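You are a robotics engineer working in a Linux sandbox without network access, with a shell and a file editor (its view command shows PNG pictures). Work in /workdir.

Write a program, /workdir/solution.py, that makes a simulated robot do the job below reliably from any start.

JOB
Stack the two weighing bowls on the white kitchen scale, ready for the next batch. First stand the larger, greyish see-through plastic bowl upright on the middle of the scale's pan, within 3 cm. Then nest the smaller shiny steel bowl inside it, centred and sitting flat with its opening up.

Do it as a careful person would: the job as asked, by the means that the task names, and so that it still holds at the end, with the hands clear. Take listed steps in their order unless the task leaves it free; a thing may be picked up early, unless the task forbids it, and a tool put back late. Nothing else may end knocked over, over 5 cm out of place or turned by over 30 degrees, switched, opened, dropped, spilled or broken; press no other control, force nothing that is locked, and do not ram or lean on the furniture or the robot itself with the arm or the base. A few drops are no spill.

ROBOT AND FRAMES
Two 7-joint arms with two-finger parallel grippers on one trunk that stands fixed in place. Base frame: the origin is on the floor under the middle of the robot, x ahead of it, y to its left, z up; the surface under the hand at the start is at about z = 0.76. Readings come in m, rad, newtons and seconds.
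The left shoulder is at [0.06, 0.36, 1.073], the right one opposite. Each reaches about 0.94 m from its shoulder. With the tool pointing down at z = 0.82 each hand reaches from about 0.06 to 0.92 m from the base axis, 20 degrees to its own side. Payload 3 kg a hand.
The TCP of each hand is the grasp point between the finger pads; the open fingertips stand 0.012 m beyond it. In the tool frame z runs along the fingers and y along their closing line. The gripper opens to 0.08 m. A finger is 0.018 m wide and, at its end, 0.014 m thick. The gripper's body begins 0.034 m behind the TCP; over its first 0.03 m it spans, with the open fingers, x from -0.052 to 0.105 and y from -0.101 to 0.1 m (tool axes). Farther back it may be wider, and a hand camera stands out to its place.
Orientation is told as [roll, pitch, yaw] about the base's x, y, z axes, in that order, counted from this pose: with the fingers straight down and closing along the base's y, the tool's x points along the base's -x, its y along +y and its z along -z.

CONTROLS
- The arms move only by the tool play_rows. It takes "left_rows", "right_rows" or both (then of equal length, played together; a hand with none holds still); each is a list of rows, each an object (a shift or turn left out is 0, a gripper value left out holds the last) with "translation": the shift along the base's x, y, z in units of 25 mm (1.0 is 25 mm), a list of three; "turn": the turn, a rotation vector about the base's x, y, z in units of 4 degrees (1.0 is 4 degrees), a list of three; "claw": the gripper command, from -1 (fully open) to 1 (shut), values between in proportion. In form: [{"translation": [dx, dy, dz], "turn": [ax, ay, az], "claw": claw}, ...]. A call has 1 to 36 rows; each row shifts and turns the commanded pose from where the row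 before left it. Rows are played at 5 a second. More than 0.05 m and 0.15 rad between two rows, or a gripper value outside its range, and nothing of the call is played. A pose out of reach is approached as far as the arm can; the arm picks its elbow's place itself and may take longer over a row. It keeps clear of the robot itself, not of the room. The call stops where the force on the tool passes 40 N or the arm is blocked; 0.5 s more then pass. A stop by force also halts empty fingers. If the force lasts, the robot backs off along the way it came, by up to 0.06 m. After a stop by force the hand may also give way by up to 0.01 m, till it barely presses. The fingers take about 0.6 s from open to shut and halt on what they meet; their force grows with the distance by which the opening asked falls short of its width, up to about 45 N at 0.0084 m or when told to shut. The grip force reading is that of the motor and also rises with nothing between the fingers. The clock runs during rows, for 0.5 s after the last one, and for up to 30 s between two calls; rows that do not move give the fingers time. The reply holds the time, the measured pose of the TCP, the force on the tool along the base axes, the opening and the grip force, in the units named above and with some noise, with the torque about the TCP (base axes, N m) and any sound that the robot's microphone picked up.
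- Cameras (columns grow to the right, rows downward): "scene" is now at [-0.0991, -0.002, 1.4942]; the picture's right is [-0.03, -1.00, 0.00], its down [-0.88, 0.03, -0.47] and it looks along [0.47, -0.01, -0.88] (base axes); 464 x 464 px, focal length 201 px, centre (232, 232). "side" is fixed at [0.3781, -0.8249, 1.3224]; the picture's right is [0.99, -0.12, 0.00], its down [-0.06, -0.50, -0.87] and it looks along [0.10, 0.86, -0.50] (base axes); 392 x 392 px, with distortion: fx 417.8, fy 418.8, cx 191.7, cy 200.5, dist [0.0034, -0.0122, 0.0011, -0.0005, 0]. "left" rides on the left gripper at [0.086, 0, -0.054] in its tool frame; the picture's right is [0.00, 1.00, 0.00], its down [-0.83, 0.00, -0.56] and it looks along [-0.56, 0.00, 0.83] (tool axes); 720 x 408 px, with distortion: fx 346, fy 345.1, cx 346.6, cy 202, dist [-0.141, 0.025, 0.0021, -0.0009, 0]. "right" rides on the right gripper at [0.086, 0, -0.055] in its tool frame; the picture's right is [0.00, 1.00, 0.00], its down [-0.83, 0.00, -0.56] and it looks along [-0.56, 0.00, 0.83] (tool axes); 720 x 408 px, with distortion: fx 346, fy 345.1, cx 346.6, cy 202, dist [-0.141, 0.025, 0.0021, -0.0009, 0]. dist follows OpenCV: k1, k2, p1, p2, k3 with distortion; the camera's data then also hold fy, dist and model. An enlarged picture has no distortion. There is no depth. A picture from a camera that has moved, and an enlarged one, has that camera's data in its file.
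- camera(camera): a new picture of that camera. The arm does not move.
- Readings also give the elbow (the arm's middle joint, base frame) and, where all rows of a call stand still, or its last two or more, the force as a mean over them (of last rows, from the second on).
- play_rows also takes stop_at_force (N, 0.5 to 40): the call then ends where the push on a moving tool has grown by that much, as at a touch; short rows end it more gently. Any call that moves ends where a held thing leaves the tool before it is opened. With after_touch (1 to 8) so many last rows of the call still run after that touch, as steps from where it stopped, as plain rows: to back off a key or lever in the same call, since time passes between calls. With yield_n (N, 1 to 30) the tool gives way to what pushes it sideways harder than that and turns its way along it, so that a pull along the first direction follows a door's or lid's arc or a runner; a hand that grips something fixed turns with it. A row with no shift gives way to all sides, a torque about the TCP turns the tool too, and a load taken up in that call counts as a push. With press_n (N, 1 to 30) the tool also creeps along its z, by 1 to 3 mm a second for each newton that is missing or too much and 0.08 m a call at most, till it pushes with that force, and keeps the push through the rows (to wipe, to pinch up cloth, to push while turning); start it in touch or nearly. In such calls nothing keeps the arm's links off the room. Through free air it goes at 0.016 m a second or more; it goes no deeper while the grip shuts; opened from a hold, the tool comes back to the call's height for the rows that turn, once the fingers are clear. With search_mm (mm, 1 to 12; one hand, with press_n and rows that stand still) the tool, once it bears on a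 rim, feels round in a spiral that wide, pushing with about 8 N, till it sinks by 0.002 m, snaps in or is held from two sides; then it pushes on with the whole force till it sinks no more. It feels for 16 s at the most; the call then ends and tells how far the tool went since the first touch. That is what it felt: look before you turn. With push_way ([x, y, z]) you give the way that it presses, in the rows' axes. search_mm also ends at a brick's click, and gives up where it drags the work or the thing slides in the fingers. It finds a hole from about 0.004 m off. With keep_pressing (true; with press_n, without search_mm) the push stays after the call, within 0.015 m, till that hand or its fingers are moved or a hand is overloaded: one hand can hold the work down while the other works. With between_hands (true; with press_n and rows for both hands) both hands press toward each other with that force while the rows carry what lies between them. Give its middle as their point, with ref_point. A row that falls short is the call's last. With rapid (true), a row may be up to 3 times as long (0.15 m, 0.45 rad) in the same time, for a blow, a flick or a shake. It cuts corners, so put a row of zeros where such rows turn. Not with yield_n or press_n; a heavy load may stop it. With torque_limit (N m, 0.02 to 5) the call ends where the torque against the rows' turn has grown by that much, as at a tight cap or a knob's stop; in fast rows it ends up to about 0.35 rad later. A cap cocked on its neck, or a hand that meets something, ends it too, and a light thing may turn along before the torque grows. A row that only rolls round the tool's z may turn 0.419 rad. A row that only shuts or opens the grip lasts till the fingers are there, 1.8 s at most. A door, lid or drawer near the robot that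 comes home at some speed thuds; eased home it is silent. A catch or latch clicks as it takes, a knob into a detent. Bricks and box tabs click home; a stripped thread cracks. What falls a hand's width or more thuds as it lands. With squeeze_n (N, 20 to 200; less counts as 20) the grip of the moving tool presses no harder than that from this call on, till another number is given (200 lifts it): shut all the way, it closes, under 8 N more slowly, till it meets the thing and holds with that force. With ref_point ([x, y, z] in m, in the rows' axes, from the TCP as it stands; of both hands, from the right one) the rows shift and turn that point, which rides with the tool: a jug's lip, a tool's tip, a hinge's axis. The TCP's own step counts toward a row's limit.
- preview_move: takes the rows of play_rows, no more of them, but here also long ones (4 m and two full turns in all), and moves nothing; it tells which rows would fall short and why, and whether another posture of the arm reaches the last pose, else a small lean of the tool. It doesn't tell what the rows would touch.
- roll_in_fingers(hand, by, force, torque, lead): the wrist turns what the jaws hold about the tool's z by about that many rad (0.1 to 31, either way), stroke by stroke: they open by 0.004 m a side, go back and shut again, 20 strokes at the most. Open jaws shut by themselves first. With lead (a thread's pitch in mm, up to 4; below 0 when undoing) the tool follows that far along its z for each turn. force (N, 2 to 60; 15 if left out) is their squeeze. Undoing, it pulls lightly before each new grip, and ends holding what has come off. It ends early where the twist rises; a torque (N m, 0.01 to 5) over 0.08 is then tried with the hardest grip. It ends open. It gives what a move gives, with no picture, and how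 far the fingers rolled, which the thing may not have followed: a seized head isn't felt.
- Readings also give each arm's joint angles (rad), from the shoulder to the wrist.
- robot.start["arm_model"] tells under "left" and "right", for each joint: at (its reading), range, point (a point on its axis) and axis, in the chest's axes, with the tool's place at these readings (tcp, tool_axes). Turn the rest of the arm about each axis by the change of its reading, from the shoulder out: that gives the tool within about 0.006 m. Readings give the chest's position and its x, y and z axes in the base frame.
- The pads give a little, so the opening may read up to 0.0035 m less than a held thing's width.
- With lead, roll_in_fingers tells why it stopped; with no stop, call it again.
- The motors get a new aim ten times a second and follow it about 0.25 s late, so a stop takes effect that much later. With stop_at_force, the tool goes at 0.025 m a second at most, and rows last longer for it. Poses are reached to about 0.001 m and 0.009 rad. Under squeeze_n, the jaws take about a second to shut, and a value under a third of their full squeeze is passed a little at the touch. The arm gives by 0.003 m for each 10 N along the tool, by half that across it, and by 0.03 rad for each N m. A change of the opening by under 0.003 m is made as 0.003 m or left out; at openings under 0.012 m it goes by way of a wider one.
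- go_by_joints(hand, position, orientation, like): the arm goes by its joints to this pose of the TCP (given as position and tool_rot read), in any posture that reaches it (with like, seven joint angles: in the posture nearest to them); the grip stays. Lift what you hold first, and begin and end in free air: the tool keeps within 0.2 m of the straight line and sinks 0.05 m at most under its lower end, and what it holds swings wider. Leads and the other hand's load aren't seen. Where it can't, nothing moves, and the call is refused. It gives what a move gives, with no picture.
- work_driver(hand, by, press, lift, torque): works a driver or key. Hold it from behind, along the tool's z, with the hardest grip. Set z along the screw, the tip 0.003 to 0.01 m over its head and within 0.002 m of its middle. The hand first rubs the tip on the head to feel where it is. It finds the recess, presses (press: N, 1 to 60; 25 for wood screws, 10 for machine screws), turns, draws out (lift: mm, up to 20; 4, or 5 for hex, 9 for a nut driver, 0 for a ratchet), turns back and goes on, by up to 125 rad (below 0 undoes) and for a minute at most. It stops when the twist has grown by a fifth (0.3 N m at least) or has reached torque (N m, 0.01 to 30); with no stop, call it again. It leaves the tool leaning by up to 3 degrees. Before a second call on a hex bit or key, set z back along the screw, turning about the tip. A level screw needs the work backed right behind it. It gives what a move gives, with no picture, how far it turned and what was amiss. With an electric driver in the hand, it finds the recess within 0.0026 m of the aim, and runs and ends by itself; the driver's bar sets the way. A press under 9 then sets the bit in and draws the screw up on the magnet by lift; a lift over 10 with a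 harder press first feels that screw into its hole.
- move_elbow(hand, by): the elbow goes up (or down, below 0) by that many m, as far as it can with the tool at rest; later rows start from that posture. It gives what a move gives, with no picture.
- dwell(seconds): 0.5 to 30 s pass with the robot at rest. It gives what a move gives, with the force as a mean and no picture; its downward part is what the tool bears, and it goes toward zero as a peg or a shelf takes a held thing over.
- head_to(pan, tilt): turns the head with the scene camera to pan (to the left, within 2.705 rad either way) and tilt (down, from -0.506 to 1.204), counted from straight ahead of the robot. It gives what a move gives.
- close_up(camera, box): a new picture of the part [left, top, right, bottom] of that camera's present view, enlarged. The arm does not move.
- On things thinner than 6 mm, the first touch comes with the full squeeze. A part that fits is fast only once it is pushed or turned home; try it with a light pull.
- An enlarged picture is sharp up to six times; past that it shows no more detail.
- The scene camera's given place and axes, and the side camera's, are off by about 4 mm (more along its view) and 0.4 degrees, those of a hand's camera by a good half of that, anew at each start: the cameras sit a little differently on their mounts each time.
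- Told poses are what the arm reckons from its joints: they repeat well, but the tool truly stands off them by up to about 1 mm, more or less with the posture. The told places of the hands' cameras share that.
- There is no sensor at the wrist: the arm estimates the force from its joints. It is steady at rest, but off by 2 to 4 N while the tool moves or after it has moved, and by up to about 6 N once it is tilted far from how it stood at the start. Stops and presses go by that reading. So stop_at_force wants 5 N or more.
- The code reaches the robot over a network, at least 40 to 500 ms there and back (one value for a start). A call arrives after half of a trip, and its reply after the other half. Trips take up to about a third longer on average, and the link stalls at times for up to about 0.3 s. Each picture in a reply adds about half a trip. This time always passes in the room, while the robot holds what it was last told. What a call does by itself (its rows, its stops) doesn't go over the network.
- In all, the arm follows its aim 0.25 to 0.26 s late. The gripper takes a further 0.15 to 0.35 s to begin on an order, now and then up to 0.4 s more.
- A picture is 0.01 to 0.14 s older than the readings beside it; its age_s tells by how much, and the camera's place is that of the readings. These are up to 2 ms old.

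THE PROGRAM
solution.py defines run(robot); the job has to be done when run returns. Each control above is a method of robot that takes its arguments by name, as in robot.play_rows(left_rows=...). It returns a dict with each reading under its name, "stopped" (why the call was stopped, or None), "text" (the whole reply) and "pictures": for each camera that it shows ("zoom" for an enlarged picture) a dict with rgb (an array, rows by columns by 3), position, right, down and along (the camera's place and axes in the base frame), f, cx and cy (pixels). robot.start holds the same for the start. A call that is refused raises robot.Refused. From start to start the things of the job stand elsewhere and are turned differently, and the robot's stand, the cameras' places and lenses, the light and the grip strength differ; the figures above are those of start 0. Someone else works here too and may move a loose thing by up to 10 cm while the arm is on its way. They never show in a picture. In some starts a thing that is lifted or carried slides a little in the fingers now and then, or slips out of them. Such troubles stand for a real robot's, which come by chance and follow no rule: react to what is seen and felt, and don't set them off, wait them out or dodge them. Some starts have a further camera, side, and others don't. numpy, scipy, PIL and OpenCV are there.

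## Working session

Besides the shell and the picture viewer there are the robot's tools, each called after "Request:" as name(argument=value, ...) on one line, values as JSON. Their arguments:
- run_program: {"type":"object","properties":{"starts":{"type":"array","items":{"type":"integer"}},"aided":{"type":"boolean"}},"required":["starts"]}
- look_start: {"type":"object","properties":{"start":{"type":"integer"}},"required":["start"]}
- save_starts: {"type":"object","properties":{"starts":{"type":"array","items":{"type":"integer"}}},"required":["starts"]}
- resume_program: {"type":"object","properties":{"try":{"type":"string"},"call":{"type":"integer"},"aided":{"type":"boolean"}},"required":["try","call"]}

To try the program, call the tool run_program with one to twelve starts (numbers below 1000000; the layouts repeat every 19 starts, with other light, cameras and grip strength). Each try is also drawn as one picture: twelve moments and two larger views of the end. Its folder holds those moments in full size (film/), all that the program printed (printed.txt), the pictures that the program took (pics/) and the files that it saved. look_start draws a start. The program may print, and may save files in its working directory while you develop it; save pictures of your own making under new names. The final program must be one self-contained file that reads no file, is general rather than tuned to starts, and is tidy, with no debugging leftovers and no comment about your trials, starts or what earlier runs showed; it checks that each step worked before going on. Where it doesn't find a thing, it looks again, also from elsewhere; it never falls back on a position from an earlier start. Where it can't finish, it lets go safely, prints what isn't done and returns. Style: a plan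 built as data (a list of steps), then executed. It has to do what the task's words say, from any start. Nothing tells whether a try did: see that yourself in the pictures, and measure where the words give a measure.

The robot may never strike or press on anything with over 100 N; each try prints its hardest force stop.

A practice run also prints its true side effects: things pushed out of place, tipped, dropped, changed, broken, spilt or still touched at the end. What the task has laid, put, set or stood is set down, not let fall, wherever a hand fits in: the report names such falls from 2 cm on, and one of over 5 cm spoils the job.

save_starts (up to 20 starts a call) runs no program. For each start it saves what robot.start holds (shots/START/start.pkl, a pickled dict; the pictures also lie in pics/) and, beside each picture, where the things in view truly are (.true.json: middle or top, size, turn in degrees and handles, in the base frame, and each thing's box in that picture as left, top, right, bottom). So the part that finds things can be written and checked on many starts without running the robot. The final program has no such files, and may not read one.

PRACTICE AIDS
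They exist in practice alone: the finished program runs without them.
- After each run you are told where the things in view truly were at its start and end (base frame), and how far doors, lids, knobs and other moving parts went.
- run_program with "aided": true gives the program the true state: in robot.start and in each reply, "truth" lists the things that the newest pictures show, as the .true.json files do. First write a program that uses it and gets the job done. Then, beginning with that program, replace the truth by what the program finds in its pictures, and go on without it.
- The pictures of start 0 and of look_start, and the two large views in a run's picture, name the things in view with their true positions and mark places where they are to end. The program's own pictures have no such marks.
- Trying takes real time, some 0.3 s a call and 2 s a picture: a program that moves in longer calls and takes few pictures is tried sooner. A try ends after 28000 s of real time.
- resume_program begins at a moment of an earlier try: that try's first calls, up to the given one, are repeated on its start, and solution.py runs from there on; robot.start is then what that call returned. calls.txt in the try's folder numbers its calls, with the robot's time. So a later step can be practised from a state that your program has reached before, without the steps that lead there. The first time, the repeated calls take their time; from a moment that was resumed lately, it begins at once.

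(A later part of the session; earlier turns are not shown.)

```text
truly, at the end (base frame, m): plastic bowl middle [0.667, -0.204, 0.808], turned 83.0 degrees; kitchen scale pan top [0.668, -0.2, 0.778], turned -90.0 degrees; steel bowl middle [0.667, -0.202, 0.81], turned -24.0 degrees; kitchen scale tare button middle [0.564, -0.255, 0.779], slid to -0.0 (shut 0.0, open 0.002); kitchen scale middle [0.65, -0.2, 0.769], turned -90.0 degrees; jar lid middle [0.89, -0.27, 0.869], turned -90.0 degrees; bean jar middle [0.89, -0.27, 0.816], turned -90.0 degrees; marker pen middle [0.56, -0.07, 0.769], turned -172.0 degrees; label card middle [0.632, -0.005, 0.761], its own corners [[0.599, 0.028, 0.76], [0.614, -0.048, 0.76], [0.665, -0.039, 0.76], [0.65, 0.038, 0.76]], 100% lying open; label card middle [0.555, 0.012, 0.762], its own corners [[0.544, 0.057, 0.76], [0.517, -0.016, 0.76], [0.566, -0.034, 0.76], [0.593, 0.039, 0.76]], 100% lying open; sachet strip middle [0.555, 0.682, 0.761], its own corners [[0.557, 0.803, 0.761], [0.527, 0.8, 0.761], [0.552, 0.561, 0.762], [0.582, 0.565, 0.761]], 100% lying open; sachet strip middle [0.576, 0.633, 0.764], its own corners [[0.607, 0.749, 0.761], [0.578, 0.753, 0.764], [0.544, 0.516, 0.761], [0.574, 0.512, 0.761]], 100% lying open; sachet strip middle [0.59, 0.651, 0.763], its own corners [[0.567, 0.77, 0.762], [0.538, 0.76, 0.763], [0.611, 0.533, 0.762], [0.64, 0.541, 0.762]], 100% lying open; sachet strip middle [0.611, 0.672, 0.761], its own corners [[0.681, 0.771, 0.761], [0.654, 0.785, 0.761], [0.542, 0.573, 0.761], [0.568, 0.559, 0.761]], 100% lying open; folded label card middle [0.551, 0.448, 0.765], its own corners [[0.538, 0.485, 0.774], [0.549, 0.408, 0.774], [0.545, 0.407, 0.762], [0.534, 0.485, 0.762]],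 61% lying open; sachet strip middle [0.622, 0.622, 0.762], its own corners [[0.714, 0.701, 0.762], [0.691, 0.721, 0.762], [0.531, 0.543, 0.761], [0.553, 0.523, 0.761]], 100% lying open
truly, parts that move: kitchen scale tare button slides from 0 (shut) to 2 (open) mm: -0 at the start, -0 to -0 on the way, -0 at the end; punch lever turns from 0 (shut) to 22 (open) degrees: -0 at the start, -0 to -0 on the way, -0 at the end; punch pins slides from 0 (shut) to 8 (open) mm: -0 at the start, -0 to -0 on the way, -0 at the end; stapler arm turns from 0 (shut) to 4 (open) degrees: -0 at the start, -0 to -0 on the way, -0 at the end; staple magazine turns from 0 (shut) to 7 (open) degrees: -0 at the start, -0 to -0 on the way, -0 at the end

start 10: the program ran to its end; ended at 55 s after 50 calls; force stops 0; side effects: none; picture: runs/006_start10/film.png
truly, at the start (base frame, m): plastic bowl middle [0.335, -0.033, 0.79], turned 89.0 degrees; kitchen scale pan top [0.618, -0.2, 0.778], turned -90.0 degrees; steel bowl middle [0.404, 0.499, 0.785], turned 82.0 degrees; punch lever middle [0.637, 0.3, 0.799], turned to -0.0 degrees (shut 0.0, open 22.0); punch pins middle [0.631, 0.3, 0.795], slid to -0.0 (shut 0.0, open 0.008); folded label card middle [0.5, 0.34, 0.765], its own corners [[0.49, 0.378, 0.774], [0.495, 0.301, 0.774], [0.491, 0.3, 0.761], [0.486, 0.378, 0.761]], 62% lying open; stapler arm middle [0.621, 0.43, 0.8], turned to -0.0 degrees (shut 0.0, open 4.0); sachet offcut middle [0.579, 0.272, 0.761], its own corners [[0.555, 0.279, 0.761], [0.565, 0.251, 0.761], [0.603, 0.264, 0.761], [0.592, 0.292, 0.761]], 100% lying open; label card middle [0.5, 0.205, 0.761], its own corners [[0.483, 0.248, 0.76], [0.467, 0.172, 0.76],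 [0.517, 0.161, 0.76], [0.534, 0.238, 0.76]], 100% lying open; hole punch middle [0.64, 0.3, 0.77], turned -90.0 degrees; staple magazine middle [0.621, 0.43, 0.785], turned to -0.0 degrees (shut 0.0, open 7.0); label card middle [0.575, 0.185, 0.761], its own corners [[0.536, 0.211, 0.761], [0.566, 0.139, 0.76], [0.614, 0.158, 0.76], [0.585, 0.231, 0.761]], 100% lying open; folded label card middle [0.501, 0.448, 0.765], its own corners [[0.488, 0.485, 0.774], [0.499, 0.408, 0.774], [0.495, 0.407, 0.762], [0.484, 0.485, 0.762]], 61% lying open; stapler middle [0.62, 0.43, 0.775], turned 180.0 degrees; kitchen scale middle [0.6, -0.2, 0.769], turned -90.0 degrees; jar lid middle [0.84, -0.27, 0.869], turned -90.0 degrees
truly, at the end (base frame, m): plastic bowl middle [0.617, -0.191, 0.808], turned 69.0 degrees; kitchen scale pan top [0.618, -0.2, 0.778], turned -90.0 degrees; steel bowl middle [0.618, -0.194, 0.81], turned 123.0 degrees; kitchen scale middle [0.6, -0.2, 0.769], turned -90.0 degrees; marker pen middle [0.51, -0.07, 0.769], turned -172.0 degrees; kitchen scale tare button middle [0.514, -0.255, 0.779], slid to -0.0 (shut 0.0, open 0.002); label card middle [0.582, -0.005, 0.761], its own corners [[0.549, 0.028, 0.76], [0.564, -0.048, 0.76], [0.615, -0.039, 0.76], [0.6, 0.038, 0.76]], 100% lying open; label card middle [0.505, 0.012, 0.762], its own corners [[0.494, 0.057, 0.76], [0.467, -0.016, 0.76], [0.516, -0.034, 0.76], [0.543, 0.039, 0.76]], 100% lying open; label card middle [0.58, 0.09, 0.762], its own corners [[0.558, 0.131, 0.76], [0.55, 0.054, 0.76], [0.602, 0.048, 0.76], [0.61, 0.126, 0.76]], 100% lying open; label card middle [0.5, 0.105, 0.761], its own corners [[0.465, 0.136, 0.76], [0.484, 0.061, 0.76], [0.535, 0.073, 0.76], [0.516,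 0.149, 0.76]], 100% lying open; jar lid middle [0.84, -0.27, 0.869], turned -90.0 degrees; bean jar middle [0.84, -0.27, 0.816], turned -90.0 degrees; label card middle [0.575, 0.185, 0.761], its own corners [[0.536, 0.211, 0.761], [0.566, 0.139, 0.76], [0.614, 0.158, 0.76], [0.585, 0.231, 0.761]], 100% lying open; card bundle middle [0.81, 0.085, 0.774], turned 175.0 degrees; slotted basin middle [0.81, 0.12, 0.795], turned 180.0 degrees; label card middle [0.5, 0.205, 0.761], its own corners [[0.483, 0.248, 0.76], [0.467, 0.172, 0.76], [0.517, 0.161, 0.76], [0.534, 0.238, 0.76]], 100% lying open
truly, parts that move: punch lever turns from 0 (shut) to 22 (open) degrees: -0 at the start, -0 to -0 on the way, -0 at the end; punch pins slides from 0 (shut) to 8 (open) mm: -0 at the start, -0 to -0 on the way, -0 at the end; stapler arm turns from 0 (shut) to 4 (open) degrees: -0 at the start, -0 to -0 on the way, -0 at the end; staple magazine turns from 0 (shut) to 7 (open) degrees: -0 at the start, -0 to -0 on the way, -0 at the end; kitchen scale tare button slides from 0 (shut) to 2 (open) mm: -0 at the start, -0 to -0 on the way, -0 at the end

start 11: the program ran to its end; ended at 63 s after 50 calls; force stops 0; side effects: none; picture: runs/006_start11/film.png
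truly, at the start (base frame, m): plastic bowl middle [0.346, -0.152, 0.79], turned -117.0 degrees; kitchen scale pan top [0.668, -0.3, 0.778], turned -90.0 degrees; steel bowl middle [0.414, 0.138, 0.785], turned -76.0 degrees; punch lever middle [0.687, 0.2, 0.799], turned to -0.0 degrees (shut 0.0, open 22.0); punch pins middle [0.681, 0.2, 0.795], slid to -0.0 (shut 0.0, open 0.008); sachet offcut middle [0.629, 0.172, 0.761], its own corners [[0.605, 0.179, 0.761], [0.615, 0.151, 0.761], [0.652, 0.164, 0.761], [0.642, 0.193, 0.761]], 100% lying open; hole punch middle [0.69, 0.2, 0.77], turned -90.0 degrees; label card middle [0.625, 0.085, 0.761], its own corners [[0.586, 0.111, 0.761], [0.615, 0.039, 0.76], [0.664, 0.059, 0.76], [0.634, 0.131, 0.761]], 100% lying open; label card middle [0.55, 0.105, 0.761], its own corners [[0.533, 0.148, 0.76], [0.516, 0.072, 0.76], [0.567, 0.061, 0.76], [0.584, 0.138, 0.76]], 100% lying open; stapler arm middle [0.671, 0.33, 0.8], turned to -0.0 degrees (shut 0.0, open 4.0); folded label card middle [0.55, 0.24, 0.765], its own corners [[0.539, 0.279, 0.774], [0.545, 0.201, 0.774], [0.541, 0.201, 0.761], [0.536, 0.278, 0.761]], 62% lying open; staple magazine middle [0.671, 0.33, 0.785], turned to -0.0 degrees (shut 0.0, open 7.0); label card middle [0.63, -0.01, 0.762], its own corners [[0.608, 0.031, 0.76], [0.6, -0.046, 0.76], [0.652, -0.051, 0.76], [0.66, 0.026, 0.76]], 100% lying open; label card middle [0.55, 0.005, 0.761], its own corners [[0.515, 0.036, 0.76], [0.534, -0.039, 0.76], [0.585, -0.026, 0.76], [0.566, 0.049, 0.76]], 100% lying open; stapler middle [0.67, 0.33, 0.775], turned -180.0 degrees; kitchen scale tare button middle [0.564, -0.355, 0.779], slid to -0.0 (shut 0.0, open 0.002)
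truly, at the end (base frame, m): plastic bowl middle [0.667, -0.304, 0.808], turned -137.0 degrees; kitchen scale pan top [0.668, -0.3, 0.778], turned -90.0 degrees; steel bowl middle [0.669, -0.304, 0.81], turned -97.0 degrees; kitchen scale tare button middle [0.564, -0.355, 0.779], slid to -0.0 (shut 0.0, open 0.002); kitchen scale middle [0.65, -0.3, 0.769], turned -90.0 degrees; jar lid middle [0.89, -0.37, 0.869], turned -90.0 degrees; bean jar middle [0.89, -0.37, 0.816], turned -90.0 degrees; marker pen middle [0.56, -0.17, 0.769], turned -172.0 degrees; label card middle [0.632, -0.105, 0.761], its own corners [[0.599, -0.072, 0.76], [0.614, -0.148, 0.76], [0.665, -0.138, 0.76], [0.65, -0.062, 0.76]], 100% lying open; label card middle [0.555, -0.088, 0.762], its own corners [[0.544, -0.043, 0.76], [0.517, -0.116, 0.76], [0.566, -0.133, 0.76], [0.593, -0.06, 0.76]], 100% lying open; sachet strip middle [0.555, 0.582, 0.761], its own corners [[0.557, 0.703, 0.761], [0.527, 0.7, 0.761], [0.552, 0.462, 0.762], [0.582, 0.465, 0.761]], 100% lying open; sachet strip middle [0.575, 0.533, 0.764], its own corners [[0.607, 0.649, 0.761], [0.577, 0.654, 0.764], [0.544, 0.417, 0.761], [0.574, 0.412, 0.761]], 100% lying open; sachet strip middle [0.589, 0.551, 0.763], its own corners [[0.567, 0.67, 0.762], [0.538, 0.661, 0.763], [0.611, 0.433, 0.762], [0.64, 0.442, 0.762]], 100% lying open; sachet strip middle [0.611, 0.572, 0.761], its own corners [[0.68, 0.671, 0.761], [0.654, 0.685, 0.761], [0.541, 0.473, 0.761], [0.568, 0.459, 0.761]], 100% lying open; sachet strip middle [0.623, 0.603, 0.763], its own corners [[0.708, 0.689, 0.761], [0.684, 0.707, 0.761], [0.537, 0.518, 0.761], [0.561, 0.499, 0.763]], 100% lying open; sachet strip middle [0.624, 0.576, 0.763], its own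 corners [[0.548, 0.67, 0.762], [0.527, 0.649, 0.762], [0.699, 0.482, 0.762], [0.72, 0.504, 0.761]], 100% lying open
truly, parts that move: punch lever turns from 0 (shut) to 22 (open) degrees: -0 at the start, -0 to -0 on the way, -0 at the end; punch pins slides from 0 (shut) to 8 (open) mm: -0 at the start, -0 to -0 on the way, -0 at the end; stapler arm turns from 0 (shut) to 4 (open) degrees: -0 at the start, -0 to -0 on the way, -0 at the end; staple magazine turns from 0 (shut) to 7 (open) degrees: -0 at the start, -0 to -0 on the way, -0 at the end; kitchen scale tare button slides from 0 (shut) to 2 (open) mm: -0 at the start, -0 to -0 on the way, -0 at the end

start 12: the program ran to its end; ended at 73 s after 50 calls; force stops 0; side effects: none; picture: runs/006_start12/film.png
truly, at the start (base frame, m): plastic bowl middle [0.389, 0.059, 0.79], turned 124.0 degrees; kitchen scale pan top [0.668, -0.25, 0.778], turned -90.0 degrees; steel bowl middle [0.392, 0.29, 0.785], turned 115.0 degrees; kitchen scale middle [0.65, -0.25, 0.769], turned -90.0 degrees; kitchen scale tare button middle [0.564, -0.305, 0.779], slid to -0.0 (shut 0.0, open 0.002); folded label card middle [0.55, 0.29, 0.765], its own corners [[0.54, 0.328, 0.774], [0.545, 0.251, 0.774], [0.541, 0.25, 0.761], [0.536, 0.328, 0.761]], 62% lying open; marker pen middle [0.56, -0.12, 0.769], turned -172.0 degrees; stapler arm middle [0.671, 0.38, 0.8], turned to -0.0 degrees (shut 0.0, open 4.0); folded label card middle [0.551, 0.398, 0.765], its own corners [[0.538, 0.435, 0.774], [0.549, 0.358, 0.774], [0.545, 0.357, 0.762], [0.534, 0.435, 0.762]], 61% lying open; punch lever middle [0.687, 0.25, 0.799], turned to -0.0 degrees (shut 0.0, open 22.0); punch pins middle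 [0.681, 0.25, 0.795], slid to -0.0 (shut 0.0, open 0.008); staple magazine middle [0.671, 0.38, 0.785], turned to -0.0 degrees (shut 0.0, open 7.0); sachet offcut middle [0.629, 0.222, 0.761], its own corners [[0.605, 0.229, 0.761], [0.615, 0.201, 0.761], [0.653, 0.214, 0.761], [0.642, 0.242, 0.761]], 100% lying open; label card middle [0.632, -0.055, 0.761], its own corners [[0.599, -0.022, 0.76], [0.614, -0.098, 0.76], [0.665, -0.089, 0.76], [0.65, -0.012, 0.76]], 100% lying open; stapler middle [0.67, 0.38, 0.775], turned 180.0 degrees; label card middle [0.55, 0.155, 0.761], its own corners [[0.533, 0.198, 0.76], [0.517, 0.122, 0.76], [0.567, 0.111, 0.76], [0.584, 0.187, 0.76]], 100% lying open
truly, at the end (base frame, m): plastic bowl middle [0.66, -0.254, 0.808], turned 108.0 degrees; kitchen scale pan top [0.668, -0.25, 0.778], turned -90.0 degrees; steel bowl middle [0.662, -0.252, 0.81], turned 96.0 degrees; kitchen scale tare button middle [0.564, -0.305, 0.779], slid to -0.0 (shut 0.0, open 0.002); kitchen scale middle [0.65, -0.25, 0.769], turned -90.0 degrees; jar lid middle [0.89, -0.32, 0.869], turned -90.0 degrees; marker pen middle [0.56, -0.12, 0.769], turned -172.0 degrees; bean jar middle [0.89, -0.32, 0.816], turned -90.0 degrees; label card middle [0.632, -0.055, 0.761], its own corners [[0.599, -0.022, 0.76], [0.614, -0.098, 0.76], [0.665, -0.089, 0.76], [0.65, -0.012, 0.76]], 100% lying open; label card middle [0.555, -0.038, 0.762], its own corners [[0.544, 0.007, 0.76], [0.517, -0.066, 0.76], [0.566, -0.084, 0.76], [0.593, -0.011, 0.76]], 100% lying open; sachet strip middle [0.555, 0.632, 0.761], its own corners [[0.557, 0.753, 0.761], [0.527, 0.75, 0.761], [0.552, 0.511, 0.762], [0.582, 0.515, 0.761]], 100% lying open; sachet strip middle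 [0.575, 0.583, 0.764], its own corners [[0.607, 0.699, 0.761], [0.577, 0.703, 0.764], [0.544, 0.466, 0.761], [0.574, 0.462, 0.761]], 100% lying open; sachet strip middle [0.59, 0.601, 0.763], its own corners [[0.567, 0.72, 0.762], [0.538, 0.71, 0.763], [0.611, 0.483, 0.762], [0.64, 0.491, 0.762]], 100% lying open; sachet strip middle [0.611, 0.622, 0.761], its own corners [[0.681, 0.721, 0.761], [0.654, 0.735, 0.761], [0.542, 0.523, 0.761], [0.568, 0.509, 0.761]], 100% lying open; sachet strip middle [0.624, 0.626, 0.763], its own corners [[0.549, 0.72, 0.762], [0.528, 0.699, 0.762], [0.7, 0.532, 0.762], [0.72, 0.554, 0.761]], 100% lying open; sachet strip middle [0.623, 0.653, 0.763], its own corners [[0.708, 0.738, 0.761], [0.685, 0.757, 0.761], [0.538, 0.568, 0.761], [0.561, 0.549, 0.763]], 100% lying open
truly, parts that move: kitchen scale tare button slides from 0 (shut) to 2 (open) mm: -0 at the start, -0 to -0 on the way, -0 at the end; stapler arm turns from 0 (shut) to 4 (open) degrees: -0 at the start, -0 to -0 on the way, -0 at the end; punch lever turns from 0 (shut) to 22 (open) degrees: -0 at the start, -0 to -0 on the way, -0 at the end; punch pins slides from 0 (shut) to 8 (open) mm: -0 at the start, -0 to -0 on the way, -0 at the end; staple magazine turns from 0 (shut) to 7 (open) degrees: -0 at the start, -0 to -0 on the way, -0 at the end

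start 14: the program ran to its end; ended at 66 s after 54 calls; force stops 0; side effects: none; picture: runs/006_start14/film.png
truly, at the start (base frame, m): plastic bowl middle [0.314, -0.173, 0.79], turned -93.0 degrees; kitchen scale pan top [0.618, -0.3, 0.778], turned -90.0 degrees; steel bowl middle [0.322, 0.33, 0.785], turned -33.0 degrees; kitchen scale tare button middle [0.514, -0.355, 0.779], slid to -0.0 (shut 0.0, open 0.002); label card middle [0.5, 0.105, 0.761], its own corners [[0.483, 0.148, 0.76], [0.466, 0.072, 0.76], [0.517, 0.061, 0.76], [0.534, 0.138, 0.76]], 100% lying open; label card middle [0.5, 0.005, 0.761], its own corners [[0.465, 0.036, 0.76], [0.484, -0.039, 0.76], [0.535, -0.026, 0.76], [0.516, 0.049, 0.76]], 100% lying open; label card middle [0.575, 0.085, 0.761], its own corners [[0.536, 0.111, 0.761], [0.565, 0.039, 0.76], [0.614, 0.059, 0.76], [0.584, 0.131, 0.761]], 100% lying open; kitchen scale middle [0.6, -0.3, 0.769], turned -90.0 degrees; label card middle [0.505, -0.088, 0.762], its own corners [[0.494, -0.043, 0.76], [0.467, -0.116, 0.76], [0.516, -0.133, 0.76], [0.543, -0.06, 0.76]], 100% lying open; label card middle [0.58, -0.01, 0.762], its own corners [[0.558, 0.031, 0.76], [0.55, -0.046, 0.76], [0.602, -0.051, 0.76], [0.61, 0.026, 0.76]], 100% lying open; folded label card middle [0.5, 0.24, 0.765], its own corners [[0.489, 0.279, 0.774], [0.495, 0.201, 0.774], [0.491, 0.201, 0.761], [0.486, 0.278, 0.761]], 62% lying open; marker pen middle [0.51, -0.17, 0.769], turned -172.0 degrees; sachet offcut middle [0.579, 0.172, 0.761], its own corners [[0.555, 0.179, 0.761], [0.565, 0.151, 0.761], [0.602, 0.164, 0.761], [0.592, 0.193, 0.761]], 100% lying open; punch lever middle [0.637, 0.2, 0.799], turned to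 -0.0 degrees (shut 0.0, open 22.0); punch pins middle [0.631, 0.2, 0.795], slid to -0.0 (shut 0.0, open 0.008); label card middle [0.582, -0.105, 0.761], its own corners [[0.549, -0.072, 0.76], [0.564, -0.148, 0.76], [0.615, -0.138, 0.76], [0.6, -0.062, 0.76]], 100% lying open
truly, at the end (base frame, m): plastic bowl middle [0.614, -0.308, 0.808], turned -131.0 degrees; kitchen scale pan top [0.618, -0.3, 0.778], turned -90.0 degrees; steel bowl middle [0.612, -0.305, 0.81], turned -47.0 degrees; kitchen scale tare button middle [0.514, -0.355, 0.779], slid to -0.0 (shut 0.0, open 0.002); kitchen scale middle [0.6, -0.3, 0.769], turned -90.0 degrees; jar lid middle [0.84, -0.37, 0.869], turned -90.0 degrees; bean jar middle [0.84, -0.37, 0.816], turned -90.0 degrees; marker pen middle [0.51, -0.17, 0.769], turned -172.0 degrees; label card middle [0.582, -0.105, 0.761], its own corners [[0.549, -0.072, 0.76], [0.564, -0.148, 0.76], [0.615, -0.138, 0.76], [0.6, -0.062, 0.76]], 100% lying open; sachet strip middle [0.505, 0.582, 0.761], its own corners [[0.507, 0.703, 0.761], [0.477, 0.7, 0.761], [0.502, 0.462, 0.762], [0.532, 0.465, 0.761]], 100% lying open; label card middle [0.505, -0.088, 0.762], its own corners [[0.494, -0.043, 0.76], [0.467, -0.116, 0.76], [0.516, -0.133, 0.76], [0.543, -0.06, 0.76]], 100% lying open; sachet strip middle [0.525, 0.533, 0.764], its own corners [[0.557, 0.649, 0.761], [0.527, 0.654, 0.764], [0.494, 0.417, 0.761], [0.524, 0.412, 0.761]], 100% lying open; sachet strip middle [0.539, 0.551, 0.763], its own corners [[0.517, 0.67, 0.762], [0.488, 0.661, 0.763], [0.561, 0.433, 0.762], [0.59, 0.442, 0.762]], 100% lying open; sachet strip middle [0.561, 0.572, 0.761], its own corners [[0.63, 0.671, 0.761], [0.604, 0.685, 0.761], [0.491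, 0.473, 0.761], [0.518, 0.459, 0.761]], 100% lying open; sachet strip middle [0.573, 0.603, 0.763], its own corners [[0.658, 0.689, 0.761], [0.634, 0.707, 0.761], [0.487, 0.518, 0.761], [0.511, 0.499, 0.763]], 100% lying open; sachet strip middle [0.574, 0.576, 0.763], its own corners [[0.498, 0.67, 0.762], [0.477, 0.649, 0.762], [0.649, 0.482, 0.762], [0.67, 0.504, 0.761]], 100% lying open
truly, parts that move: kitchen scale tare button slides from 0 (shut) to 2 (open) mm: -0 at the start, -0 to -0 on the way, -0 at the end; punch lever turns from 0 (shut) to 22 (open) degrees: -0 at the start, -0 to -0 on the way, -0 at the end; punch pins slides from 0 (shut) to 8 (open) mm: -0 at the start, -0 to -0 on the way, -0 at the end; stapler arm turns from 0 (shut) to 4 (open) degrees: -0 at the start, -0 to -0 on the way, -0 at the end; staple magazine turns from 0 (shut) to 7 (open) degrees: -0 at the start, -0 to -0 on the way, -0 at the end
```

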